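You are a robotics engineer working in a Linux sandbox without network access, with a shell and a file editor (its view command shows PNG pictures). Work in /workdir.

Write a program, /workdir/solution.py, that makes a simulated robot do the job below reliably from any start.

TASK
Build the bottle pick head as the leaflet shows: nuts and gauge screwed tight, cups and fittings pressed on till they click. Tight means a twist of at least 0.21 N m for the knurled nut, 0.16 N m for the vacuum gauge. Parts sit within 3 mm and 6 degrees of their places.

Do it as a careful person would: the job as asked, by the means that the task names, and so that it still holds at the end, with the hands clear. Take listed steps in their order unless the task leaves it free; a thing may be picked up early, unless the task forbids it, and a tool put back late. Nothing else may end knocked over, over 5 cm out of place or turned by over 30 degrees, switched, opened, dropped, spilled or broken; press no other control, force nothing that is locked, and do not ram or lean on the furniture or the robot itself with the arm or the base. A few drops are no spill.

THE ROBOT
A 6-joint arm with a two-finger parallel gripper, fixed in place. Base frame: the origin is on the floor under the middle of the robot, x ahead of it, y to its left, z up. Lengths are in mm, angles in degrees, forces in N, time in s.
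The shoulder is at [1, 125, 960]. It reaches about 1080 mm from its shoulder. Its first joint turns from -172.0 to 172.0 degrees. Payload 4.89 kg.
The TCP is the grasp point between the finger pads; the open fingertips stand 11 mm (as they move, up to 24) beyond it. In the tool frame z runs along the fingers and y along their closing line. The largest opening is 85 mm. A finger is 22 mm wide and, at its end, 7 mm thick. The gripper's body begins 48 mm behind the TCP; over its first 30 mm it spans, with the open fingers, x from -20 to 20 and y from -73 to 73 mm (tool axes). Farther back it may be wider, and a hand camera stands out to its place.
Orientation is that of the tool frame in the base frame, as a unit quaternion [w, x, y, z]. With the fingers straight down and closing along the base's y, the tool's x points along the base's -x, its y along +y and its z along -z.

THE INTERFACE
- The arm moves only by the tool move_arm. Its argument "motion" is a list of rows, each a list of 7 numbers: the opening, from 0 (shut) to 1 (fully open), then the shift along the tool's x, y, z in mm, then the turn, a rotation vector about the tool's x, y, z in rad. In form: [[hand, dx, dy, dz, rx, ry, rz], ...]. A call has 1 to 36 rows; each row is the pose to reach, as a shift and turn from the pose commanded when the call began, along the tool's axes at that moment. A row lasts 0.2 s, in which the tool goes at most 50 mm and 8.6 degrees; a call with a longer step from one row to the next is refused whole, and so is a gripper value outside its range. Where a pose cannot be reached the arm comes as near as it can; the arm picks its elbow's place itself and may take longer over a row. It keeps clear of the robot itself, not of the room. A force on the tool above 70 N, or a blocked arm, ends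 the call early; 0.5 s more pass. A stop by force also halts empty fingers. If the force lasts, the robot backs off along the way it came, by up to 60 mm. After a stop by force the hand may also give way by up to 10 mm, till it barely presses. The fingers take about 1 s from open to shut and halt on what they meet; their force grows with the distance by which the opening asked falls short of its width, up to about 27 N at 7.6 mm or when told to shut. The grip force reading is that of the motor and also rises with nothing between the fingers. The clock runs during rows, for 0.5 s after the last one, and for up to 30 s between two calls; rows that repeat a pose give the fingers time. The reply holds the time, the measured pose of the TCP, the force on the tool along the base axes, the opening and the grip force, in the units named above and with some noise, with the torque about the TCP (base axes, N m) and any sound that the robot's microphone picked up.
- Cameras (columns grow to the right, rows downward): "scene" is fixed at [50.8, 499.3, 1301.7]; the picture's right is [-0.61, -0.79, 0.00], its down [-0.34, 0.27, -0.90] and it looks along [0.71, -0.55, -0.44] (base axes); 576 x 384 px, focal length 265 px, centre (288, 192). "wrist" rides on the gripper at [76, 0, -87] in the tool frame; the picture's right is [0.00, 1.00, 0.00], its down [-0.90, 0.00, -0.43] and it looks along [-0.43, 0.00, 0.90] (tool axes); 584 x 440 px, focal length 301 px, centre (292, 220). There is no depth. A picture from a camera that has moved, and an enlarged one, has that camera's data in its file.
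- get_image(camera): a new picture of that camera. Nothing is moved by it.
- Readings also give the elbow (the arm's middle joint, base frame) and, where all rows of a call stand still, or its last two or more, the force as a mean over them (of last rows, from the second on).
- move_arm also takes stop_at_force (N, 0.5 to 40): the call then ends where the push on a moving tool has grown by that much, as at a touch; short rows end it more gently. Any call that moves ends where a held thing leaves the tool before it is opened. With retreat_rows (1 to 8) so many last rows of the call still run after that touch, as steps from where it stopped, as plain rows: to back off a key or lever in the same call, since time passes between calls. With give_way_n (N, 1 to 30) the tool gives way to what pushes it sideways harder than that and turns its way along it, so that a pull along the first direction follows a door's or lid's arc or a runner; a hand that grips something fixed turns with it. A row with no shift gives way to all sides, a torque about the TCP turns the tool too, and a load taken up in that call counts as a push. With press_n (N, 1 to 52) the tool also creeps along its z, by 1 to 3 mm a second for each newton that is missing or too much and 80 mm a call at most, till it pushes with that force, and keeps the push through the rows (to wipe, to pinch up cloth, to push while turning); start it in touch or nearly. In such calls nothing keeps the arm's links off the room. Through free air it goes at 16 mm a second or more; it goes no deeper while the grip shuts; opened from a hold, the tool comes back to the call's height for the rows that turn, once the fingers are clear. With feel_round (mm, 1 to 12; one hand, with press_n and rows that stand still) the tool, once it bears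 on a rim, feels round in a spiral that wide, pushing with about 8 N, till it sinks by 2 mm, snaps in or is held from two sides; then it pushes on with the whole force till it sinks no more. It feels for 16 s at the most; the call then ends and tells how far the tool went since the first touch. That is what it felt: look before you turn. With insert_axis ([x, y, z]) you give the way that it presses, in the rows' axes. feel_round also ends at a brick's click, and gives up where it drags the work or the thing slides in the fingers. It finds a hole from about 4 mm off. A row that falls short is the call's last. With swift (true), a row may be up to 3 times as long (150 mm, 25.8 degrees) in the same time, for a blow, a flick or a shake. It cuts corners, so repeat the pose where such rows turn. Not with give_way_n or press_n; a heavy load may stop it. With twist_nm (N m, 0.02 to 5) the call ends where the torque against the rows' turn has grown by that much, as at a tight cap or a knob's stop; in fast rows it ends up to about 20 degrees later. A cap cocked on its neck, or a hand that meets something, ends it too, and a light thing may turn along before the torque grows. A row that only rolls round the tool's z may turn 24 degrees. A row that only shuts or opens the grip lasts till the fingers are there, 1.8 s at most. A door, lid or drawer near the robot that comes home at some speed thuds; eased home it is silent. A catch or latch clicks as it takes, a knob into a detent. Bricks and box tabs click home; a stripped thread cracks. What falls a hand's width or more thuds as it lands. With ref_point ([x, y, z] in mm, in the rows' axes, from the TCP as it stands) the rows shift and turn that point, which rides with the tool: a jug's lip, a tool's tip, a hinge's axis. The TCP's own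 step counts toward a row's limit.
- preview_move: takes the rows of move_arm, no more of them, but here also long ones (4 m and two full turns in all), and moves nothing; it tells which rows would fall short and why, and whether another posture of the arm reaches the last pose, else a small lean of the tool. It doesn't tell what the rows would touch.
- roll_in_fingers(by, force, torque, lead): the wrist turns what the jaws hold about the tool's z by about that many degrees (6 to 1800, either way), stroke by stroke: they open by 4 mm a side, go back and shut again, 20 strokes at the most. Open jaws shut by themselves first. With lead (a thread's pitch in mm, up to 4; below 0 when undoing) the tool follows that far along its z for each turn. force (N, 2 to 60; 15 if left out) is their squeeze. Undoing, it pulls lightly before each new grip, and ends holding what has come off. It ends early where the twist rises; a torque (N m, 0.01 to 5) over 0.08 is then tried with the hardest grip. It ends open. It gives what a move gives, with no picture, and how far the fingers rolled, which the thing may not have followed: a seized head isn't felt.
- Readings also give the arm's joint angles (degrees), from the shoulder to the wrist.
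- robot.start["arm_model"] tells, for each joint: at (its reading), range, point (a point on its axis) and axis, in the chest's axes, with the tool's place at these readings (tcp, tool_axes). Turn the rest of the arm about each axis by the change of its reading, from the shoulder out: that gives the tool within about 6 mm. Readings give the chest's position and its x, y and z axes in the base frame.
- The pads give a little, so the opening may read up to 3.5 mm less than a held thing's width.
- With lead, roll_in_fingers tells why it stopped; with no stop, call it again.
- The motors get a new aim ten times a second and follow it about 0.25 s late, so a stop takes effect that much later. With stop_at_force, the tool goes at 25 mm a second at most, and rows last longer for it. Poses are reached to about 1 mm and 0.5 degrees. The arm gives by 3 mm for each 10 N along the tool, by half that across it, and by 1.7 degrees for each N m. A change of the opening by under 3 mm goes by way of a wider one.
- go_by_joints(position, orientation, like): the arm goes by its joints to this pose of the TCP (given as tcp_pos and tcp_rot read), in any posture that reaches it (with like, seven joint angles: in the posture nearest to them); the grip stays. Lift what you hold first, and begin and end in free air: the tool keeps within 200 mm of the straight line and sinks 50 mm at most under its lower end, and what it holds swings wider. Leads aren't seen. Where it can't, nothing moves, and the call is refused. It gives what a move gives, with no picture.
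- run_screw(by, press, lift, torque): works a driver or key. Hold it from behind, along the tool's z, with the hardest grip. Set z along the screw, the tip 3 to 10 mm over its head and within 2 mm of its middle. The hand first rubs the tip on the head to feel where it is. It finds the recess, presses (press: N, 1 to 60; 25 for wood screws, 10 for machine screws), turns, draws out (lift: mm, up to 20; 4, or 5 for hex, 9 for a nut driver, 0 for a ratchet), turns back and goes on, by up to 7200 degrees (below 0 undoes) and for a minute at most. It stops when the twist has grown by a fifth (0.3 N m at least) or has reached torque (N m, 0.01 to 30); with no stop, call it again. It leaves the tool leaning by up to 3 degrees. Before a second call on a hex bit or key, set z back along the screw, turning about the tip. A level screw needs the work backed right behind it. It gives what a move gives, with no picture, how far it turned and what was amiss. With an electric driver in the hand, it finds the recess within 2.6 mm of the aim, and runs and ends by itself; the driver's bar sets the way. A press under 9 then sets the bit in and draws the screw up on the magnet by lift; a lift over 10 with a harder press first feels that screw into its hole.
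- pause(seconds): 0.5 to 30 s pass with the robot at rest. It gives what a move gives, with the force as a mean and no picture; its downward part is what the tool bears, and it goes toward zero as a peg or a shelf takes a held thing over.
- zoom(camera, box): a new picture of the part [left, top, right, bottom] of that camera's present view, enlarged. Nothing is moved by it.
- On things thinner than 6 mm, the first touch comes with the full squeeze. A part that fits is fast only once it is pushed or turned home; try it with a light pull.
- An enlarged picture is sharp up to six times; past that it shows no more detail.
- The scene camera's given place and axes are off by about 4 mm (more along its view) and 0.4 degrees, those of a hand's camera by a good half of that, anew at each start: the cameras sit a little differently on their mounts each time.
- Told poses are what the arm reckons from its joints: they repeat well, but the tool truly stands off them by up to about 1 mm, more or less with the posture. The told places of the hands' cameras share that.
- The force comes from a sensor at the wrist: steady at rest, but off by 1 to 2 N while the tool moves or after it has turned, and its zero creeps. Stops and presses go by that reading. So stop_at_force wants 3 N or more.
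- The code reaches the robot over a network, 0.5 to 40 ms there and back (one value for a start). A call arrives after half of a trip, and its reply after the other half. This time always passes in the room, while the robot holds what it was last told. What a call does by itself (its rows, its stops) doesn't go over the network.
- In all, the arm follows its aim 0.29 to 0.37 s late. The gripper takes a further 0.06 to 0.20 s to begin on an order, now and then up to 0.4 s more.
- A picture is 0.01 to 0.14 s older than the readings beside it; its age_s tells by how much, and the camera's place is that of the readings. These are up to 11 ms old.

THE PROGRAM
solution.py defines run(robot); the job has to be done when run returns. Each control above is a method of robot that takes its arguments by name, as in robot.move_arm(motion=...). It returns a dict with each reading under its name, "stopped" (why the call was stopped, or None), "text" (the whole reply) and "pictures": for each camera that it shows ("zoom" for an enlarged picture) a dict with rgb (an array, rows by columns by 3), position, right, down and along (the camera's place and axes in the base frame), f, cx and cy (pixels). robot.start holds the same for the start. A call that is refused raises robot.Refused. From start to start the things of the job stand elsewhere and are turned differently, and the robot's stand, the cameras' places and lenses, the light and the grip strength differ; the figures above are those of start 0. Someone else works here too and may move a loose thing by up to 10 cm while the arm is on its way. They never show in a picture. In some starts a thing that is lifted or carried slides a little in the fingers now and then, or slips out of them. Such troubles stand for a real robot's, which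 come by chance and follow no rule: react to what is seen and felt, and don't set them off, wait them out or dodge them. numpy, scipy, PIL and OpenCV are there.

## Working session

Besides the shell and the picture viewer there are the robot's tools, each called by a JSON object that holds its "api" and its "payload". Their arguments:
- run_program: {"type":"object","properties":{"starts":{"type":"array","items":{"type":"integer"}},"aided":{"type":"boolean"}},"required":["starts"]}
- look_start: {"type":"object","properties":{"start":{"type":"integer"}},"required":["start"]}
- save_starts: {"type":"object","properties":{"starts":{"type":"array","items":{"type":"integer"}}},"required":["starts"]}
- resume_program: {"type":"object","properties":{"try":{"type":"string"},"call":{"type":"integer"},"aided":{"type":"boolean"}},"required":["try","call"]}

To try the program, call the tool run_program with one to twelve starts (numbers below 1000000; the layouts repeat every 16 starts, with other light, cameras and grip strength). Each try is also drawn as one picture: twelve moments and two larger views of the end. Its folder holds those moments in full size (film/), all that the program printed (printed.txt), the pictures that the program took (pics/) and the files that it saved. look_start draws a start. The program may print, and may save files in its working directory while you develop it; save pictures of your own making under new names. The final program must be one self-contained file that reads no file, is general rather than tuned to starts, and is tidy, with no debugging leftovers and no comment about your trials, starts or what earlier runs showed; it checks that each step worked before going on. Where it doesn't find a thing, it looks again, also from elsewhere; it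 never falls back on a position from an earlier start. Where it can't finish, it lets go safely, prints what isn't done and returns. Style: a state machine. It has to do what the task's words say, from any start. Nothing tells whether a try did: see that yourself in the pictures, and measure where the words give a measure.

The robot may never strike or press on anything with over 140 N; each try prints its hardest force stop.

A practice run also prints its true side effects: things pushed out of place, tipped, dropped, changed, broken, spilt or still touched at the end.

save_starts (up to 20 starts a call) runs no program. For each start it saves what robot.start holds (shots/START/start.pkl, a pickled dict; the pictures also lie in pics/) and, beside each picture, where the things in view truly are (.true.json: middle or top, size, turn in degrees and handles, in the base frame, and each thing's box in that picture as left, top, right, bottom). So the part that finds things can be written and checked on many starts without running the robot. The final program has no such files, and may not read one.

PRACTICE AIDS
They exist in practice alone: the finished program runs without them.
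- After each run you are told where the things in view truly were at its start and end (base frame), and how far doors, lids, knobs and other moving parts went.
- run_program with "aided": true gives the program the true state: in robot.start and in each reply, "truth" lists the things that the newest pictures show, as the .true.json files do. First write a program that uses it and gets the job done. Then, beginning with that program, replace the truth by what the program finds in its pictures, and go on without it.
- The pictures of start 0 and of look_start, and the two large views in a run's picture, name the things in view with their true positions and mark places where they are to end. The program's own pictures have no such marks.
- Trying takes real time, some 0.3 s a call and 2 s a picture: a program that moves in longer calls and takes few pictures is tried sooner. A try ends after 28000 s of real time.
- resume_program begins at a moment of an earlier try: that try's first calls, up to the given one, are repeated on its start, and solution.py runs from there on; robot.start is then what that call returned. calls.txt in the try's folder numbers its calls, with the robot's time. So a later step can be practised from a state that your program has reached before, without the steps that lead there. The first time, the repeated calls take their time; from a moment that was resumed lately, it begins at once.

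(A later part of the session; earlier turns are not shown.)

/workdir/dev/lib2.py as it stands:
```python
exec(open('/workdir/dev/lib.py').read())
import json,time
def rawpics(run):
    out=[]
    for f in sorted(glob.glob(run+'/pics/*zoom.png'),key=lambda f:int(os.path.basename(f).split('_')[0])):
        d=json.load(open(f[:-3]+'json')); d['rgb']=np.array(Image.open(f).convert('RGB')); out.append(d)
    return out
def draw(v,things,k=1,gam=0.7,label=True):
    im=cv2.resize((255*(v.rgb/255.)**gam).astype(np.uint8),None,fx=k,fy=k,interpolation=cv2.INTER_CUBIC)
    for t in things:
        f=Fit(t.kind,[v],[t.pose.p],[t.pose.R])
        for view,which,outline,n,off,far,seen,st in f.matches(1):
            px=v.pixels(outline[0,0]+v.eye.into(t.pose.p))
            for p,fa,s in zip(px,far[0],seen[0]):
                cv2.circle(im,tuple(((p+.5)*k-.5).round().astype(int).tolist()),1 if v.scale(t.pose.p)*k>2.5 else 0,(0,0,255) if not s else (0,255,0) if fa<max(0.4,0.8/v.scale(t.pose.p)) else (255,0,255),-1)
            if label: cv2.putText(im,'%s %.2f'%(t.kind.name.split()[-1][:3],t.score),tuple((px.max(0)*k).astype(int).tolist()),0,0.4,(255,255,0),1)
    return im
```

```bash
cd /workdir && cat src/c_vision.py
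```

```text
# ---------------------------------------------------------------- pictures

EDGE_DIRECTIONS = 8


def sample(image, pixels):
    """Image values at a two-dimensional array of pixel positions."""
    pixels = np.clip(pixels, -9999, 9999).astype(np.float32)
    return cv2.remap(image, pixels[..., 0], pixels[..., 1], cv2.INTER_LINEAR, borderMode=cv2.BORDER_REPLICATE)


def blurred(image, sigma):
    return cv2.GaussianBlur(image.astype(np.float32), (0, 0), sigma)


def ramp(value, low, high):
    return np.clip((value - low) / (high - low), 0, 1)


def disc(radius):
    return cv2.getStructuringElement(cv2.MORPH_ELLIPSE, (2 * int(radius) + 1,) * 2)


class Edges:
    """The sharp edge points of an image, and the nearest of them for each pixel and direction."""

    def __init__(self, image):
        smooth = blurred(image, 1.0)
        gx, gy = (np.atleast_3d(cv2.Sobel(smooth, -1, *order, scale=0.125)) for order in ((1, 0), (0, 1)))
        xx, yy, xy = dot(gx, gx), dot(gy, gy), dot(gx, gy)
        slant, size = np.arctan2(2 * xy, xx - yy) / 2, np.sqrt((xx + yy + np.hypot(xx - yy, 2 * xy)) / 2)
        noise = max(np.percentile(size[::4, ::4], 35), 0.3)
        pixels = lattice(*map(np.arange, size.shape))[..., ::-1].astype(np.float32)
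        normal = np.stack([np.cos(slant), np.sin(slant)], -1)
        far_before, before, after, far_after = (sample(size, pixels + k * normal) for k in (-3.5, -1, 1, 3.5))
        rise = size - np.minimum(far_before, far_after)
        keep = (size > before) & (size >= after) & (rise > 2.2 * noise) & (rise > 0.4 * size)
        shift = (before - after)[keep] / (before + after - 2 * size)[keep] / 2
        self.points = np.vstack([[-999, -999], pixels[keep] + shift[:, None] * normal[keep]]).astype(np.float32)
        self.strength = np.append(0, ramp(rise[keep] / noise, 1, 6)).astype(np.float32)
        tables = []
        for k in range(EDGE_DIRECTIONS):
            chosen = abs(np.cos(slant[keep] - k * np.pi / EDGE_DIRECTIONS)) < 0.36
            plain = np.ones(size.shape, np.uint8)
            plain[keep] = ~chosen
            labels = cv2.distanceTransformWithLabels(plain, cv2.DIST_L2, 5, labelType=cv2.DIST_LABEL_PIXEL)[1]
            tables.append(np.append(0, 1 + np.flatnonzero(chosen))[labels[::2, ::2]])
        self.table = np.array(tables, np.min_scalar_type(len(self.points)))

    def nearest(self, directions, pixels):
        column, row = np.moveaxis((pixels / 2 + 0.5).astype(np.int32), -1, 0)
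        return self.table.take((directions * self.table.shape[1] + row) * self.table.shape[2] + column, mode="clip")


class View:
    """A picture that the wrist camera took of things at about some distance; screens are solids that hide things."""

    def __init__(self, picture, mount, grey, opening, screens=(), distance=430):
        self.rgb = np.ascontiguousarray(picture["rgb"], np.uint8)
        self.size = np.array(self.rgb.shape[1::-1])
        self.f, self.centre = picture["f"], vec(picture["cx"], picture["cy"]) - 0.5
        axes = np.stack([picture["right"], picture["down"], picture["along"]], 1)
        self.told = Pose(vec(*picture["position"]), Rotation.from_matrix(axes).as_matrix())
        self.tool = self.told @ CAMERA.inverse
        self.fingers = [Solid(self.tool @ s.pose, s.half) for s in gripper(round(opening))[:-4]]
        self.grey, self.usual_scale = grey, self.f / distance
        self.held_width = 0
        self.last_colour, self.found_edges = {}, {}
        self.remount(mount)
        self.screen(screens)

    def screen(self, screens):
        self.screens = [*screens, *self.fingers]
        self.__dict__.pop("depth", None)

    def remount(self, mount):
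        self.eye = self.told @ Pose(mount[:3], cv2.Rodrigues(np.radians(mount[3:]))[0])

    def pixels(self, local):
        return self.centre.astype(local.dtype) + self.f * local[..., :2] / np.maximum(local[..., 2:], 1)

    def project(self, points):
        return self.pixels(self.eye.into(points))

    def scale(self, point):
        """Pixels per mm at a point."""
        return self.f / max(self.eye.into(point)[2], 1.0)

    def inside(self, pixels, margin=0):
        middle = (self.size - 1) / 2
        u, v = (abs(pixels[..., k] - float(middle[k])) <= middle[k] - margin for k in (0, 1))
        return u & v

    @cached_property
    def depth(self):
        """For each pixel, the depth of the nearest screen."""
        width, height = self.size
        flat = (lattice(np.arange(0.5, height, 2), np.arange(0.5, width, 2))[..., ::-1] - self.centre) / self.f
        rays = np.dstack([flat, np.ones(flat.shape[:2])]).astype(np.float32)
        depth = np.full(flat.shape[:2], 9999, np.float32)
        for solid in self.screens:
            corners = np.clip(self.project(solid.skin(9999)), 0, self.size).astype(int) // 2
            (left, top), (right, bottom) = corners.min(0), corners.max(0) + 1
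            patch = np.s_[top:bottom, left:right]
            depth[patch] = np.minimum(depth[patch], solid.hit(self.eye.p, rays[patch] @ self.eye.R.T))
        return cv2.resize(depth, (width, height), interpolation=cv2.INTER_NEAREST).ravel()

    def locate(self, local):
        """For points in the camera's frame: their pixels, the indexes of these, and whether they are in sight."""
        pixels = self.pixels(local)
        inside = self.inside(pixels, 2)
        whole = (pixels + 0.5).astype(np.int32)
        index = (whole[..., 1] * self.size[0] + whole[..., 0]) * inside
        return pixels, index, inside & (local[..., 2] < self.depth[index] + 3.5)

    def pinches(self, local):
        """Whether points of a held part, in the camera's frame, are where it is pressed into the pads."""
        return self.held_width > 0 and abs(self.tool.into(self.eye.out(local))[..., 1]) < self.held_width / 2 + 1.3

    def colour(self, name):
        """How much each pixel has a colour, from 0 to 1, taking the table as grey."""
        if name not in self.last_colour:
            r, g, b = cv2.split((blurred(self.rgb, 0.8) + 4) / (self.grey + 4).astype(np.float32))
            warm, yellow = (r - g) / (r + g), (g - b) / (g + b)
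            neutral, brush = ramp(abs(warm) + abs(yellow), 0.3, 0.2), disc(3.5 * self.usual_scale)
            share = {
                "red": lambda: ramp(warm, 0.18, 0.3),
                "blue": lambda: ramp((b - r) / (b + r), 0.1, 0.25),
                "dark": lambda: ramp(np.maximum(r, b), 0.75, 0.45),
                "white": lambda: neutral * ramp(g, 1.15, 1.4),
                "steel": lambda: neutral * ramp(cv2.morphologyEx(np.log(g), cv2.MORPH_GRADIENT, brush), 0.1, 0.2),
                "gold": lambda: cv2.morphologyEx(ramp(np.minimum(yellow, 2.2 * (yellow - warm)), 0.1, 0.3),
                                                 cv2.MORPH_CLOSE, brush),
            }[name]()
            self.last_colour = {name: share}
        return self.last_colour[name]

    def edges(self, colour):
        """The picture's edges; where a spring's turns are told apart, its closed outline is added."""
        closed = colour == "gold" and self.usual_scale > 2.5
        if closed not in self.found_edges:
            self.found_edges[closed] = Edges(np.dstack([self.rgb, 150 * self.colour(colour)]) if closed else self.rgb)
        return self.found_edges[closed]


# ---------------------------------------------------------- finding things

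BARELY_SEEN, FAINTLY_SEEN, SEEN, SURELY_SEEN = 0.13, 0.18, 0.3, 0.5


class Fit:
    """Poses of one kind of thing, compared with its outline in some views, all at once."""

    def __init__(self, kind, views, places, axes):
        self.kind, self.views = kind, views
        self.places, self.axes = np.array(places, float), np.array(axes, float)
        self.moved = np.zeros((len(self.places), 6))

    def matches(self, stride):
        """For each view, the poses in it, their outlines and how far the picture's edges are from these."""
        for view in self.views:
            local = view.eye.into(self.places).astype(np.float32)
            shown = np.flatnonzero(view.inside(view.pixels(local), -0.5 * self.kind.size * view.usual_scale))
            for first in range(0, len(shown), 1000):
                which = shown[first:first + 1000]
                outline = self.kind.outline(local[which], view.eye.R.T @ self.axes[which], stride)
                points, tangents = outline[:, 0] + local[which, None], outline[:, 1]
                pixels, _, seen = view.locate(points)
                normals = np.cross(points, tangents)
                slant = np.arctan2(normals[..., 0], -normals[..., 1]) * (EDGE_DIRECTIONS / np.pi)
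                edges = view.edges(self.kind.colour)
                nearest = edges.nearest(np.rint(slant).astype(np.int32) % EDGE_DIRECTIONS, pixels)
                gap, normals, mm = edges.points[nearest] - pixels, unit(normals), points[..., 2] / view.f
                off = dot(gap, normals[..., :2]) * mm
                far = np.maximum(abs(off), (norm(gap) - 1.4) * mm)
                yield view, which, outline, normals, off, far, seen, edges.strength[nearest]

    def scores(self, tolerance, stride=1):
        """For each pose, the share of its outline that lies on edges on all sides, weighed by its colour."""
        sides, tints = np.zeros((len(self.places), 2, 4)), np.zeros((3, len(self.places)))
        across = circle(8)[:4] @ swing(-Z, sum(view.eye.axis for view in self.views)).T
        for view, which, outline, normals, _, far, seen, strength in self.matches(stride):
            local = outline + view.eye.into(self.places[which, None, None]).astype(np.float32)
            facing = np.square(np.square(normals @ (across @ view.eye.R).T.astype(np.float32)))
            pinched = ~seen & view.pinches(local[:, 0])
            matched = seen * strength * np.exp(-0.5 * (far / tolerance) ** 2) + 0.6 * pinched
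            sides[which] += np.stack([matched, 0.1 + 0.9 * (seen | pinched)], 1) @ facing / seen.shape[1]
            _, index, clear = view.locate(local[:, 2:])
            colour = view.colour(self.kind.colour).ravel()[index] * clear
            tints[:, which] += np.mean([colour[:, 0], colour[:, 1], clear[:, 0]], 2)
        shares, (inner, outer, clear) = sides[:, 0] / (sides[:, 1] + 0.07), tints
        if self.kind is STEM:  # where it lies it mirrors the table, and less of its outline shows
            shares, outer = shares * (1 + 0.35 * ramp(abs(self.axes[:, 2, 2:]), 0.5, 0.25)), 0
        colour = (inner - 0.4 * outer) / (clear + 0.01)
        return (shares.min(1) + shares.mean(1)) / 2 * (0.25 + 0.75 * ramp(colour, 0, 0.6))

    def keep(self, which):
        self.places, self.axes, self.moved = self.places[which], self.axes[which], self.moved[which]

    def keep_best(self, count, tolerance, stride, each):
        """Keeps the best poses, but only so many in each small square of the table."""
        order = np.argsort(-self.scores(tolerance, stride))
        squares = np.floor(self.places[order, :2] / 12) @ [1, 1000]
        grouped = np.argsort(squares, kind="stable")
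        rank = np.arange(len(order)) - np.searchsorted(squares[grouped], squares[grouped])
        self.keep(order[np.sort(grouped[rank < each])[:count]])

    def refine(self, tolerances, freedom, frame=np.eye(3), stride=1):
        """Draws the poses onto the edges; freedom is how far they may shift and turn along a frame's axes."""
        turned = np.kron(np.eye(2), frame)
        stiffness = turned @ np.diag(np.r_[freedom[:3], np.radians(freedom[3:])] ** -2.0) @ turned.T
        for tolerance in tolerances:
            system, pull = np.tile(stiffness, (len(self.places), 1, 1)), -self.moved @ stiffness
            for view, which, outline, normals, off, far, seen, strength in self.matches(stride):
                slopes = np.dstack([normals @ view.eye.R.T, np.cross(outline[:, 0], normals) @ view.eye.R.T])
                weight = 0.2 * stride * seen * strength / (tolerance + far ** 2 / tolerance) ** 2
                weighted = (slopes * weight[..., None]).transpose(0, 2, 1)
                system[which] += weighted @ slopes
                pull[which] += (weighted @ off[..., None])[..., 0]
            step = np.linalg.solve(system, pull[..., None])[..., 0]
            self.moved += step
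            self.places += step[:, :3]
            self.axes = Rotation.from_rotvec(step[:, 3:]).as_matrix() @ self.axes

    def shaken(self, copies):
        """These poses and others near them, some end for end, in case they have caught on the wrong edges."""
        scatter = np.random.default_rng(0).normal(size=(2, copies, len(self.places), 3))
        scatter[:, 0] = 0
        axes = np.vstack([self.axes @ DOWN if copy % 2 else self.axes for copy in range(copies)])
        turns = Rotation.from_rotvec(np.vstack(scatter[1]) * 1.5 / self.kind.size).as_matrix()
        return Fit(self.kind, self.views, np.vstack(self.places + 1.5 * scatter[0]), turns @ axes)

    def things(self, tolerance):
        found = [Thing(self.kind, Pose(p, R), s) for p, R, s in zip(self.places, self.axes, self.scores(tolerance))]
        return sorted(found, key=lambda thing: -thing.score)


def likely_places(kind, views, places):
    """Those places round which most views show edges of all directions, and the kind's colour."""
    votes, reach = np.zeros(len(places)), min(kind.size, 0.75 * kind.width + 2)
    for view in views:
        pixels, index, seen = view.locate(view.eye.into(places))
        if seen.any():
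            edges, radius = view.edges(kind.colour), reach * view.scale(places[seen].mean(0))
            nearest = edges.nearest(np.arange(EDGE_DIRECTIONS)[:, None], pixels[seen])
            ringed = (norm(edges.points[nearest] - pixels[seen]) < radius).sum(0) >= EDGE_DIRECTIONS - 1
            tinted = cv2.blur(view.colour(kind.colour), (int(1.4 * radius),) * 2).ravel()[index[seen]]
            votes[seen] += np.where(ringed & (tinted > (0.05 if kind is GAUGE else 0.25)), 1, -1)
    places = places[votes > 0]
    return places[np.unique(np.floor(places / min(kind.size / 4.5, 6)), axis=0, return_index=True)[1]]


def resting_axes(kind):
    """Ways in which a part may stand, lie or lean, and how high its middle then is, to within a few mm."""
    axes = []
    for tilt in np.linspace(0, 90, 4) if kind.reversible else np.linspace(0, 180, 15 if kind is STEM else 7):
        count = int((1.1 * kind.size + 3) * np.sin(np.radians(tilt))) + 1
        axes += [turn(Z, yaw) @ turn(Y, tilt) for yaw in np.arange(count) * 360 / count]
    axes = np.array(axes)
    return axes, -(axes[:, 2] @ kind.skin.T).min(1)


def find_parts(kind, views, spots, tolerance, count=250):
    """The best poses of a kind of part that rests on one of the spots."""
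    (axes, lifts), fit = resting_axes(kind), Fit(kind, views, np.empty((0, 3)), np.empty((0, 3, 3)))
    layers = (lifts - lifts.min()) // 10
    for alike in (layers == layer for layer in np.unique(layers)):
        middles = likely_places(kind, views, spots + lifts[alike].mean() * Z)
        for some in np.array_split(middles, len(middles) * alike.sum() // 50000 + 1):
            places = some[:, None] + (lifts[alike] - lifts[alike].mean())[:, None] * Z
            fit = Fit(kind, views, np.vstack([fit.places, *places]), np.vstack([fit.axes] + len(some) * [axes[alike]]))
            fit.keep_best(8 * count, 2.0, 6, 60)
    fit.refine((2.5, 1.8), (4, 4, 2, 15, 15, 15), stride=3)
    fit.keep_best(count, 1.0, 2, 12)
    fit.refine(np.geomspace(1.5, tolerance, 6), (6, 6, 2, 20, 20, 20))
    for _ in range(2 if kind is STEM else 0):
        fit.keep_best(count // 5, tolerance, 1, 3)
        fit = fit.shaken(30)
        fit.refine(np.geomspace(1.0, tolerance, 4), (3, 3, 3, 5, 5, 5))
    fit.keep_best(count, tolerance, 1, 12)
    return fit.things(tolerance)


def find_stem(hole, views):
    """The best pose of a stem that stands in a hole of its board, upright or askew."""
    poses = [Pose(hole.p, swing(Z, Z + lean * spoke)).at(0, 0, 36.5) for lean in (0, 0.08, 0.16) for spoke in circle(12)]
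    fit = Fit(STEM, views, [pose.p for pose in poses], [pose.R for pose in poses])
    fit.refine(np.geomspace(2, 0.6, 8), (1, 1, 1, 2, 2, 2))
    return fit.things(0.6)[0]


def merit(find, solids):
    """A find's score, lessened if it would float or be sunk in something."""
    gap = solids.gap(find.skin).min()
    return find.score * (1 - 0.4 * ramp(-gap, 1.2, 4) - 0.3 * ramp(gap, 1.8, 4))


def overlap(thing, other):
    apart = norm(other.pose.p - thing.pose.p)
    if apart > other.kind.size + thing.kind.size:
        return False
    return apart < 9 or Solids(other.solids).gap(thing.pose.out(0.7 * thing.kind.skin[::3])).min() < -0.5


def distinct(things, taken=()):
    """The best of the things, without those that would share their room with a better one."""
    kept = []
    for thing in sorted(things, key=lambda thing: -thing.score):
        if not any(overlap(thing, other) for other in [*taken, *kept]):
            kept.append(thing)
    return kept


def plan_view(views, points, colour):
    """For a level grid of points, how much they have a colour: from -1 to 1, and 0 where no view shows them."""
    total, count = np.zeros((2,) + points.shape[:2], np.float32)
    for view in views:
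        _, index, seen = view.locate(view.eye.into(points))
        total += seen * (2 * view.colour(colour).ravel()[index] - 1)
        count += seen
    return total / (count + 0.01)


def find_patches(views, frame, colour, half, span, border, yaws=45):
    """Poses of rectangles of a colour in a frame's plane; border gives the width of the plain strips round them."""
    points = frame.out(lattice(np.arange(*span, 3), np.arange(-600, 600, 3), [0])[:, :, 0])
    plan, offsets = plan_view(views, points, colour), lattice(*[np.arange(-240, 241, 3)] * 2)
    found = []
    for yaw in np.arange(-yaws, yaws, 1.5):
        local = offsets @ turn(Z, yaw)[:2, :2]
        inner = np.all(abs(local) < half[:2], -1)
        outer = np.all((-local < half[:2] + border[0]) & (local < half[:2] + border[1]), -1) & ~inner
        inner &= np.any(abs(local) > half[:2] - 20, -1)
        match = cv2.filter2D(plan, -1, (inner / inner.sum() - outer / outer.sum()) / 2, borderType=cv2.BORDER_CONSTANT)
        peaks = (match == cv2.dilate(match, np.ones((25, 25)))) & (match > 0.3)
        found += [(score, Pose(p, frame.R @ turn(Z, yaw))) for score, p in zip(match[peaks], points[peaks])]
    return [pose for _, pose in sorted(found, key=lambda pair: -pair[0])]


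def find_board(kind, views, frame):
    """The best pose of a board on the table, as a list of one thing or none."""
    faces = find_patches(views, frame.at(0, 0, TABLE + kind.height), kind.colour, kind.half, (-240, 280), (15, 15))
    if not faces:
        return []
    fit = Fit(kind, views, [face.p - kind.half[2] * Z for face in faces], [face.R for face in faces])
    fit.refine(np.geomspace(3, 0.5, 7), (10, 10, 1, 0.1, 0.1, 10))
    return fit.things(0.6)[:1]


def find_bar(views, frame):
    """The best pose of the bar, which may lie askew on other things, as a list of one thing or none."""
    leans = np.array([turn(X, pitch) @ turn(Y, roll) for pitch in range(-24, 25, 3) for roll in range(-60, 91, 30)])
    shifts, found = lattice((-7, 0, 7), (-24, -12, 0, 12, 24), (-9, -4, 1)).reshape(-1, 3), []
    for top in (20, 8, 34, 60, 48, 76, 92, 110, 130):
        faces = find_patches(views, frame.at(0, 0, TABLE + top), BAR.colour, BAR.half, (-240, 280), (15, 15), 90)[:4]
        if faces:
            fit = Fit(BAR, views, np.repeat(np.vstack([face.out(shifts) for face in faces]), len(leans), 0),
                      np.vstack([face.R @ leans for face in faces for _ in shifts]))
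            fit.keep_best(600, 3.0, 3, 600)
            fit.refine(np.geomspace(4, 0.5, 8), (10, 10, 6, 5, 10, 10))
            found = sorted(found + fit.things(0.6)[:1], key=lambda bar: -bar.score)
            if found[0].score > SURELY_SEEN + 0.1:
                break
    return [Thing(BAR, Pose(bar.pose.p, bar.pose.R if bar.pose.axis[2] > 0 else bar.pose.R @ DOWN), bar.score)
            for bar in found[:1]]


def find_leaflet(views, frame):
    """The middle of the leaflet's lower edge, as a list of one pose or none."""
    strips = find_patches(views, frame.at(0, 0, TABLE), "white", vec(20, 210), (100, 480), (20, vec(0, 20)))
    return [strip.at(-20, 0, 0) for strip in strips[:1]]


def find_rings(views, centre):
    """The blue and the red ring round the manifold's ports, if both lie at about the height of a point."""
    ticks = np.arange(-450, 450, 1.5)
    points, offsets = centre + lattice(ticks, ticks, [0])[:, :, 0], lattice(*[np.arange(-13, 14) * 1.5] * 2)
    best, radius = np.zeros((2,) + points.shape[:2]), norm(offsets)
    for view in views:
        (r, _, b), pixels = cv2.split(blurred(view.rgb, 0.7) + 8), view.project(points)
        redness, contrasts = sample((r - b) / (r + b), pixels), []
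        for spoke, beside in itertools.product(circle(6), (6, 17.5)):
            on, off = ((unit(offsets) @ spoke[:2] > 0.8) & (abs(radius - middle) < 1.6) for middle in (11.8, beside))
            contrasts.append(cv2.filter2D(redness, -1, on / on.sum() - off / off.sum()))
        best = np.maximum(best, np.array([-np.max(contrasts, 0), np.min(contrasts, 0)]) * view.inside(pixels, 12))
    rings = np.array([points.reshape(-1, 3)[match.argmax()] for match in best])
    spacing, eye = norm(rings[0] - rings[1]), views[0].eye.p
    if best.max((1, 2)).min() > 0.12 and abs(spacing - PORT_SPACING) < 25:
        return eye + (rings - eye) * PORT_SPACING / spacing
    return None


def ring_pixel(view, centre, red):
    """The pixel of the middle of a ring that lies near a point, or None if it isn't clearly seen."""
    r, _, b = cv2.split(blurred(view.rgb, 1.0))
    spokes, radius = circle(72), RING_RADIUS
    design = np.c_[spokes[:, :2], np.ones(len(spokes))]
    for reach in (9, 2, 0.8):
        radii = np.arange(radius - reach, radius + reach, 0.03)
        values = sample(r - b if red else b - r, view.project(centre + spokes[:, None] * radii[:, None]))
        edge = radii[gaussian_filter1d(values, 6, axis=1, order=1, mode="nearest").argmin(1)]
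        fit = least_squares(lambda x: design @ x - edge, [0, 0, radius], loss="soft_l1", f_scale=0.05)
        centre, radius = centre + vec(*fit.x[:2], 0), fit.x[2]
    clear = abs(radius - RING_RADIUS) < 0.8 and np.median(abs(fit.fun)) < 0.15
    return view.project(centre) if clear else None


def adjust(sightings, rings):
    """The camera's offset on its mount and the rings' places that best explain where the rings were seen."""
    def errors(x):
        mount, places = x[:6], x[6:].reshape(2, 3)
        misses = []
        for view, ring, pixel in sightings:
            view.remount(mount)
            misses += list((view.project(places[ring]) - pixel) / view.f * 180)
        return np.r_[misses, mount[:3] * 0.04, mount[3:] * 0.4, np.diff(places[:, 2]), 0.01 * (places - rings).ravel()]

    x = least_squares(errors, np.r_[np.zeros(6), rings.ravel()], loss="soft_l1", f_scale=0.3).x
    return x[:6], x[6:].reshape(2, 3)
```

```bash
cd /workdir && cat lg sm tb; cat dev/hook_drop.py; cat dev/tail.py; cat dev/rp.py; ls runs | tail -10
```

```text
#!/bin/bash
# lg start from to [width]
d=$(ls -d /workdir/runs/*_start$1 | tail -1)
awk -v a=${2:-0} -v b=${3:-99999} '{n=substr($2,2)+0} n>=a&&n<=b' $d/log.txt | cut -c7- | sed -E 's/ +/ /g; s/\[ /[/g; s/ \]/]/g' | cut -c1-${4:-170}
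#!/bin/bash
# sm starts: summary up to the second survey
for s in "$@"; do echo "== $s"; ./lg $s 0 9999 4000 | grep -E "FORCED|SEARCH|SHOVE|survey|CRASH" | sed -E 's/survey.*MISSING/survey MISSING/; s/\.[0-9]( |\])/\1/g; s/FORCED DROP [a-z]+/DROP/; s/\.( |\])/\1/g; s/;.*//' | tail -n +2 | awk '{print} /survey MISSING \{/{n++} n>=1{exit}' | cut -c1-100; done
#!/bin/bash
# tb start [before] [max troubles]: context of troubles
./lg $1 0 99999 ${4:-175} | grep -B${2:-3} -m${3:-4} TROUBLE
def _hook(job):
    rng = np.random.default_rng(int(abs(job.robot.start['tcp_pos'][0]) * 10 + abs(job.robot.start['tcp_pos'][2]) * 1e5)); done = []
    travel, move = Hand.travel, Hand.move
    def t(self, goal, floor=45):
        if self.hold and done.count(id(job.seat)) < _NDROP.get(self.hold.kind, 1) and norm(goal.p - self.arm.aim.p) > 60 and job.goal is job.seat:
            done.append(id(job.seat))
            if rng.uniform() < _PDROP.get(self.hold.kind, _PDROP[0]):
                def m(*route, **k):
                    del self.move
                    arm = self.arm; qs = [q for a, b in zip((arm.aim,) + route, route) for q in a.steps_to(b, k['step'])] + [route[-1]] * 3
                    n = rng.integers(0, len(qs) - 2) if rng.uniform() < 0.5 else max(len(qs) - 3 - rng.integers(0, 12), 0); a = max(n - 8, 0)
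                    if a: arm.follow(qs[:a] + [qs[a - 1]] * 2); self.check_grip()
                    _say('FORCED DROP', self.hold.kind.name, self.bench.frame.into(qs[n].out(self.hold.pose.p)))
                    w = (arm.width + 9) / 85
                    arm.take(job.robot.move_arm(motion=np.array([[w * (i >= n - a), *arm.aim.into(q.p), *arm.aim.rotvec_to(q)] for i, q in enumerate(qs[a:n + 4])]).tolist()))
                    arm.opening = w * 85; self.hold = None; raise Trouble('forced')
                self.move = m
        return travel(self, goal, floor)
    Hand.travel = t
    choose = Job.choose
    def c(self):
        r = choose(self)
        return State.FINISH if self.seat and self.seat.kind is _STOP else r
    Job.choose = c
    survey = Job.survey
    def sv(self):
        r = survey(self)
        return r if self.bench.complete else State.FINISH
    Job.survey = sv


# ---- development logging
import pickle, time, traceback, os
np.set_printoptions(suppress=True, linewidth=220, precision=1)
_LOG = open('log.txt', 'w'); _REC = []; _J = []; _SN = []
def _say(*a): print('%5.0f' % _J[0].arm.reply['t'], '#%d' % len(_REC), *a, file=_LOG, flush=True)
def _t(t):
    if not t: return 'None'
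    return '%s %s tilt %.0f s%.2f' % (t.kind.name.split()[-1], _J[0].bench.frame.into(t.pose.p), t.tilt, t.score)
class _Robot:
    def __init__(self, robot):
        self._r, self.start, self.Refused = robot, robot.start, robot.Refused
    def __getattr__(self, name):
        def call(**kw):
            try: r = getattr(self._r, name)(**kw)
            except self.Refused as e:
                _REC.append((name, kw, str(e))); raise
            d = dict(r); d['pictures'] = {k: {a: b for a, b in p.items() if a != 'rgb'} for k, p in (r.get('pictures') or {}).items()}
            _REC.append((name, kw, d))
            if _J and (r.get('stopped') or r.get('heard')):
                _say('      >', name[:4], *['%s=%s' % (k[:5], v) for k, v in kw.items() if k not in ('motion', 'insert_axis')], '|', str(r.get('stopped')).replace('stopped in ', '').replace('the force on the tool changed by as much', 'touch#').split('#')[0][:90], '|', r.get('heard') or '', 'F', r.get('wrist_force'), 'w', r.get('grip_width'), r.get('the tool went since the first touch', ''), r.get('fingers rolled', ''))
            return r
        return call
import io, types
class _P(pickle.Pickler):
    names = {id(v): k for k, v in list(globals().items()) if isinstance(v, (Turned, Plate)) or (isinstance(v, type) and v.__module__ == __name__)}
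    def persistent_id(self, o):
        if isinstance(o, _Robot): return 'ROBOT'
        if isinstance(o, np.ndarray) and o.size > 200: return 'BIG'
        return self.names.get(id(o))
def _snap(name, a, k):
    b = io.BytesIO(); _P(b).dump((_J[0], a, k)); _SN.append((name, len(_REC), b.getvalue()))
def _save():
    pickle.dump(({k: v for k, v in _J[0].robot.start.items() if k != 'pictures'}, _REC, _SN), open('rec.pkl', 'wb'))
def _wrap(cls, name, show):
    f = getattr(cls, name)
    def g(self, *a, **k):
        t0 = time.process_time(); cls is Bench or _snap(cls.__name__ + '.' + name, a, k)
        try: r = f(self, *a, **k)
        except Trouble as e:
            if cls is Job: _say('TROUBLE', name, e)
            raise
        s = show(self, r, *a)
        if s: _say(s, '(%.0fs)' % (time.process_time() - t0) if time.process_time() - t0 > 4 else '')
        return r
    setattr(cls, name, g)
_refit, _fits = refit, []
def refit(*a, **k):
    r = _refit(*a, **k); _fits.append(r); del _fits[:-8]; return r
def _hold(self, r):
    o = max(_fits[1:], key=lambda t: t.score); tool = self.arm.pose
    return '   hold slid=%s %s slant %.1f | still s%.2f | other s%.2f %s %.0f' % (r, self.hold.pose.p, self.hold.slant, _fits[0].score, o.score, (o.pose.p - _fits[0].pose.p) @ tool.R, angle(o.pose.axis, _fits[0].pose.axis))
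_wrap(Hand, 'examine', lambda s, r, t, *a: '   examine ' + _t(t) + ' -> ' + (('%s tilt %.0f s%.2f' % ((r.pose.p - t.pose.p) @ s.bench.frame.R, r.tilt, r.score)) if r else 'None'))
_wrap(Hand, 'see_hold', _hold)
_wrap(Hand, 'lower', lambda s, r, seat, st, sp: '   lower %s off %s lean %.0f' % (r, (s.arm.pose.p - st.pose.p) @ s.bench.frame.R, angle(st.pose.axis, -Z)))
_wrap(Job, 'calibrate', lambda s, r: 'cal %s rings %s bias %s' % (s.eye.mount.round(2).tolist(), s.rings.ravel(), s.arm.bias))
_wrap(Job, 'survey', lambda s, r: 'survey ' + '; '.join(_t(t) for t in s.bench.loose) + ' MISSING %s' % {q.kind.name for q in s.bench.seats if s.bench.missing(q.kind) > 0})
_wrap(Job, 'plan', lambda s, r: 'PLAN ' + _t(s.thing) + (' first' if r is State.LOOK else ' shove' if r is State.SHOVE else ' cost %.1f lean %.0f hold %s slant %.0f open %d -> %s' % (s.stance.cost, angle(s.stance.pose.axis, -Z), s.stance.hold.pose.p, s.stance.hold.slant, s.stance.opening, 'SEAT' if s.goal is s.seat else _t(s.goal.part))))
_wrap(Planner, 'shove', lambda s, r, t: '   SHOVE ' + ('%s lean %.0f cost %.1f' % (r.shift @ s.bench.frame.R, angle(r.pose.axis, -Z), r.cost) if r else 'None'))
_wrap(Bench, 'finds', lambda s, r, v, c, reach: reach < 300 and 'SEARCH %s: ' % s.frame.into(c).round() + '; '.join(map(_t, r)))
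for _n in ('search', 'review', 'shove', 'find', 'choose', 'look', 'pick', 'put', 'check', 'recover', 'finish'): _wrap(Job, _n, lambda s, r: None)
_wrap(Job, 'tighten', lambda s, r: '   tight %s' % s.seat.tight)
def run(robot):
    robot = _Robot(robot); job = Job(robot); _J.append(job); t0 = time.time()
    try:
        if '_hook' in globals(): _hook(job)
        job.run()
        if job.bench:
            M = job.bench.frame
            for v in (80, -80):
                job.hand.look_from(vantage(M.out([30, v, 30]), heading(M.R[:, 0]), 50, 330, 15)); job.eye.close_up(M.out([30, v, 35]), 170)
    except Exception:
        _say('CRASH', traceback.format_exc()); raise
    finally:
        print('cpu %.0f wall %.0f' % (time.process_time(), time.time() - t0))
        _save()
# replay helpers: R=Run('021_start67'); R.pic(call)
exec(open('/workdir/dev/lib2.py').read())
class Run:
    def __init__(s,name):
        s.dir=sorted(glob.glob('/workdir/runs/*_start%s'%name))[-1] if not os.path.exists(str(name)) else name
        d=pickle.load(open(s.dir+'/rec.pkl','rb')); s.start,s.rec=d[:2]; s.snaps=d[2] if len(d)>2 else []
        fs=sorted(glob.glob(s.dir+'/pics/*zoom.png'),key=lambda f:int(os.path.basename(f).split('_')[0]))
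        zs=[i+1 for i,r in enumerate(s.rec) if r[0]=='zoom' and not isinstance(r[2],str)]
        s.files=dict(zip(zs,fs)); assert len(zs)==len(fs),(len(zs),len(fs))
    def pic(s,n):
        n=max(k for k in s.files if k<=n)
        d=dict(s.rec[n-1][2]['pictures']['zoom']); d['rgb']=np.array(Image.open(s.files[n]).convert('RGB')); return d
    def show(s,ns,cols=3,scale=0.75,gam=0.7):
        mont([(255*(s.pic(n)['rgb']/255.)**gam).astype(np.uint8) for n in ns],'/workdir/tmp/m.png',cols,scale,labels=[str(n) for n in ns])
    def state(s,name,n):
        """job as it was at the last call of that name begun before call n"""
        import io
        nm,at,b=[x for x in s.snaps if x[0].endswith(name) and x[1]<=n][-1]
        run=s
        class Mock:
            start=s.start; i=at
            class Refused(Exception): pass
            def __getattr__(m,f):
                def call(**kw):
                    while run.rec[m.i][0]!=f: m.i+=1
                    m.i+=1; r=dict(run.rec[m.i-1][2])
                    if f=='zoom': r['pictures']={'zoom':run.pic(m.i)}
                    return r
                return call
        mock=Mock(); BIG=object()
        class U(pickle.Unpickler):
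            def persistent_load(u,k): return mock if k=='ROBOT' else BIG if k=='BIG' else globals()[k]
        job,a,k=U(io.BytesIO(b)).load(); seen=set()
        def clean(o):
            if id(o) in seen or o is mock or isinstance(o,(Turned,Plate,type)): return
            seen.add(id(o))
            if isinstance(o,(list,tuple)): [clean(x) for x in o]
            elif isinstance(o,dict):
                for q in list(o):
                    if o[q] is BIG: del o[q]
                    else: clean(o[q])
            elif hasattr(o,'__dict__'): clean(o.__dict__)
        if job.bench and not hasattr(job.bench,'stem_holes'): job.bench.stem_holes=[q.at(0,0,-36.5) for q in job.bench.stem_places]
        if job.bench and not hasattr(job.bench,'refuted'): job.bench.refuted=[]
        clean((job,a,k)); s.views=[]; z=job.eye.zoom
        def zoom(*q): s.views.append(z(*q)); return s.views[-1]
        job.eye.zoom=zoom
        return job,a,k
    def calls(s,a,b,text=False):
        for n in range(a,b+1):
            f,kw,r=s.rec[n-1]
            if isinstance(r,str): print(n,f,'REFUSED',r); continue
            if 'tcp_pos' not in r: continue
            m=np.array(kw.get('motion',[[0]*7])); w,x,y,z=r['tcp_rot']
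            print(n,f[:4],len(m),m[-1].round(2).tolist(),{k:v for k,v in kw.items() if k not in('motion','insert_axis')} or '','t',r['t'],r['tcp_pos'],'F',r['wrist_force'],'w',r['grip_width'],'q',np.delete(r['joint angles'],2).round().astype(int).tolist(),(r['stopped'] or '')[:70])
            if text: print('     ',[l for l in r['text'].split('\n') if ':' not in l[:18]])
def truth_at(R,n,name):
    for m in range(n,0,-1):
        r=R.rec[m-1][2]
        if not isinstance(r,str):
            for t in r.get('truth') or []:
                if name in str(t.get('name',t.get('kind',''))): yield m,t
def true_things(R,a,b,name):
    out=[]
    for m in range(b,a,-1):
        r=R.rec[m-1][2]
        for t in (not isinstance(r,str) and r.get('truth')) or []:
            if name in t['name'] and all(norm(vec(*t['centre'])-o['centre'])>25 for o in out): out.append(t)
    return out
def search_views(R,n):
    job,a,k=R.state('search',n); job.hand.look_from=lambda *a,**k:0; B=job.bench
    views=job.shoot([(0,0,0,30)]*4,360)
    for v in views: v.screen(B.solids())
    return job,views
def true_fit(kind,t,views,tol=.6):
    ax=[turn(Z,y)@turn(Y,t['tilt']) for y in range(0,360,5)]
    f=Fit(kind,views,[t['centre']]*len(ax),ax); f.refine(np.geomspace(1.5,tol,5),(.7,.7,.7,2,2,4)); return f.things(tol)[0]
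def true_fit(kind,t,views,tol=.6):
    ax=[turn(Z,y)@turn(Y,t['tilt']) for y in np.arange(0,360,1.)]*5; ps=np.repeat(t['centre']+np.vstack([0*Z,circle(4)*1.2]),360,0)
    f=Fit(kind,views,ps,ax); f.keep_best(150,1.0,1,999); f.refine(np.geomspace(.8,tol,5),(.7,.7,.7,1,1,1)); return f.things(tol)[0]
STEMCASES=[(97,253,(182,61,-43),90),(100,569,(153,223,-43),90),(102,218,(207,6,-43),90),(102,404,(154,269,-43),90),(103,333,(223,-17,-43),95),(103,582,(142,-84,-43),90),(104,335,(138,50,-43),90),(104,532,(144,239,-43),90),(104,728,(155,155,-43),90),(104,1015,(164,143,-43),90),(105,220,(169,12,-44),90),(105,686,(101,66,-44),90),(111,473,(140,185,-43),90),(98,373,(90,213,-2),5),(111,313,(50,348,-2),10)]
def examine_near(R,at,p):
    for nm,n,_ in R.snaps:
        if nm=='Hand.examine' and at<n<at+400:
            job,a,k=R.state('Hand.examine',n)
            if a[0].kind is STEM and norm(a[0].pose.p-p)<12: return n
def close_views(R,n):
    job,a,k=R.state('Hand.examine',n); sc=job.bench.solids([a[0]]); nxt=min(m for _,m,_ in R.snaps if m>n)
    return job,a,[View(R.pic(m),job.eye.mount,job.eye.grey,job.arm.width,sc,240) for m in R.files if n<m<=nxt]
STEMYAW=[-93,-72,-145,-40,-92,-76,-166,-46,-75,105,-124,-99,-84,140,-39]
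def stem_case(i):
    s,at,p,tilt=STEMCASES[i]; R=Run(s); job,views=search_views(R,at)
    return R,at,job,views,Thing(STEM,Pose(job.bench.frame.out(p),turn(Z,STEMYAW[i])@turn(Y,tilt)))
026_start97
026_start98
027_start112
027_start113
027_start115
027_start117
027_start118
027_start121
027_start123
027_start126
```

```bash
cd /workdir && ./sm 115 126; ./lg 115 0 9999 200 | tail -32
```

```text
== 115
#198 DROP stem [50 78 89]
#221 DROP stem [69 284 24]
#235 SEARCH [93 253 67]: stem [70 282 -2] tilt 0 s0.66 
#305 DROP bar [-16 -0 79]
#326 SEARCH [34 1 108]: (5s)
#332 SHOVE [9 22 0] lean 0 cost 9 
#349 SEARCH [-48 21 -48]: 
#353 SHOVE [9 22 0] lean 0 cost 10 
#370 SEARCH [-42 24 -48]: 
#376 SHOVE [9 22 0] lean 0 cost 11 
#393 SEARCH [-41 25 -48]: 
#399 SHOVE [9 22 0] lean 0 cost 11 
#417 SEARCH [-39 26 -48]: 
#421 SHOVE [9 22 0] lean 40 cost 13 
#438 SEARCH [-40 31 -47]: 
#442 SHOVE [9 -22 0] lean 0 cost 11 
#459 SEARCH [-38 -12 -48]: (4s)
#463 SHOVE [9 -22 0] lean 0 cost 11 
#480 SEARCH [-38 -12 -48]: 
#484 SHOVE [9 22 0] lean 40 cost 13 
#501 SEARCH [-39 30 -48]: 
#505 SHOVE [9 22 0] lean 40 cost 13 
#522 SEARCH [-39 30 -48]: 
#526 SHOVE [9 -22 0] lean 0 cost 11 
#543 SEARCH [-37 -12 -48]: 
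#547 SHOVE [9 22 0] lean 40 cost 13 
#564 SEARCH [-37 30 -48]: 
#568 SHOVE [9 22 0] lean 40 cost 13 
#585 SEARCH [-38 31 -48]: 
== 126
#169 SEARCH [-98 436 -40]: spring [-78 493 -39] tilt 1 s0.70 
#180 DROP spring [50 -26 34]
#263 survey MISSING set() (32s)
#375 SEARCH [-107 285 69]: stem [-89 290 -6] tilt 0 s0.77
#423 SEARCH [-90 290 78]: stem [-88 289 -6] tilt 0 s0.75
#472 SEARCH [-87 291 77]: stem [-89 290 -6] tilt 0 s0.75
#524 SEARCH [-82 292 77]: stem [-89 290 -6] tilt 0 s0.71
#571 SEARCH [-81 292 76]: stem [-89 290 -6] tilt 0 s0.75
#615 SEARCH [52 27 132]: stem [139 60 -42] tilt 94 s0.65
#660 SEARCH [160 -37 7]: spring [160 -43 -44] tilt 89 s0.54
#725 SEARCH [139 39 -34]: fitting [176 56 -42] tilt 90 s0.57
#790 DROP stem [108 8 38]
#812 SEARCH [83 -6 122]: stem [115 12 -6] tilt 0 s0.72
#861 DROP bar [-31 4 65]
#882 SEARCH [17 2 105]: 
#886 SHOVE [18 -44 0] lean 0 cost 9 
#903 SEARCH [-52 -40 -48]: (5s)
#907 SHOVE [0 48 0] lean 0 cost 7 
#924 SEARCH [-60 49 -47]: 
#928 SHOVE [9 22 0] lean 0 cost 9 
#945 SEARCH [-49 57 -48]: 
#949 SHOVE [9 22 0] lean 0 cost 9 
#966 SEARCH [-49 58 -48]: 
#970 SHOVE [0 24 0] lean 0 cost 7 
#987 SEARCH [-59 59 -47]: (5s)
#991 SHOVE [9 -22 0] lean 0 cost 9 
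#1008 SEARCH [-49 24 -48]: (4s)
#1012 SHOVE [0 24 0] lean 0 cost 9 
#1029 SEARCH [-54 69 -48]: (5s)
#1033 SHOVE [-0 -24 0] lean 0 cost 7 
#1050 SEARCH [-54 31 -48]: 
#1054 SHOVE [0 24 0] lean 22 cost 9 
#1071 SEARCH [-54 69 -48]: (5s)
#1075 SHOVE [0 24 0] lean 0 cost 8 
#1092 SEARCH [-54 89 -48]: (5s)
#1096 SHOVE [-0 -24 0] lean 0 cost 8 
#1114 SEARCH [-54 51 -48]: (4s)
#1118 SHOVE [-0 -24 0] lean 0 cost 8 
#1135 SEARCH [-54 32 -48]: (5s)
#421 SHOVE [9.2 22.2 0.] lean 40 cost 13.5 
#438 SEARCH [-40. 31. -47.]: 
#442 examine bar [-46.7 10.7 -47.6] tilt 2 s0.71 -> [-0.2 -0.1 -0.4] tilt 0 s0.60 
#442 PLAN bar [-46.9 10.6 -48.1] tilt 0 s0.60 shove 
#442 SHOVE [9.2 -22.2 0.] lean 0 cost 11.3 
#459 SEARCH [-38. -12. -48.]: (4s)
#463 examine bar [-46.8 10.7 -47.7] tilt 2 s0.73 -> [-0.3 -0.3 -0.] tilt 0 s0.64 
#463 PLAN bar [-47.1 10.4 -47.7] tilt 0 s0.64 shove 
#463 SHOVE [9.2 -22.2 0.] lean 0 cost 11.5 
#480 SEARCH [-38. -12. -48.]: 
#484 examine bar [-48.2 8.2 -48.] tilt 1 s0.68 -> [0.1 -0. 0.3] tilt 1 s0.52 
#484 PLAN bar [-48.1 8.2 -47.7] tilt 1 s0.52 shove 
#484 SHOVE [9.2 22.2 0.] lean 40 cost 13.8 
#501 SEARCH [-39. 30. -48.]: 
#505 examine bar [-47.5 8.5 -47.7] tilt 2 s0.70 -> [-0.5 -0.5 0.1] tilt 0 s0.63 
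#505 PLAN bar [-47.9 7.9 -47.7] tilt 0 s0.63 shove 
#505 SHOVE [9.2 22.2 0.] lean 40 cost 13.9 
#522 SEARCH [-39. 30. -48.]: 
#526 examine bar [-46. 10.4 -47.8] tilt 1 s0.71 -> [-0.2 -0.4 -0.1] tilt 0 s0.62 
#526 PLAN bar [-46.2 10. -47.9] tilt 0 s0.62 shove 
#526 SHOVE [9.2 -22.2 0.] lean 0 cost 11.9 
#530 > move stop_=10 | row 6: touch | F [-3.1, -1.7, 0.0] w 0.0 
#543 SEARCH [-37. -12. -48.]: 
#547 examine bar [-46. 8.6 -47.7] tilt 0 s0.77 -> [-0.1 -0.4 0.1] tilt 0 s0.67 
#547 PLAN bar [-46.2 8.2 -47.5] tilt 0 s0.67 shove 
#547 SHOVE [9.2 22.2 0.] lean 40 cost 13.7 
#564 SEARCH [-37. 30. -48.]: 
#568 examine bar [-46.8 8.6 -47.9] tilt 1 s0.73 -> [0.1 0.2 0.3] tilt 2 s0.50 
#568 PLAN bar [-46.8 8.8 -47.6] tilt 2 s0.50 shove 
#568 SHOVE [9.2 22.2 0.] lean 40 cost 13.3 
#585 SEARCH [-38. 31. -48.]: 
#587 TROUBLE finish the arm did not get where it should (out of reach)
```

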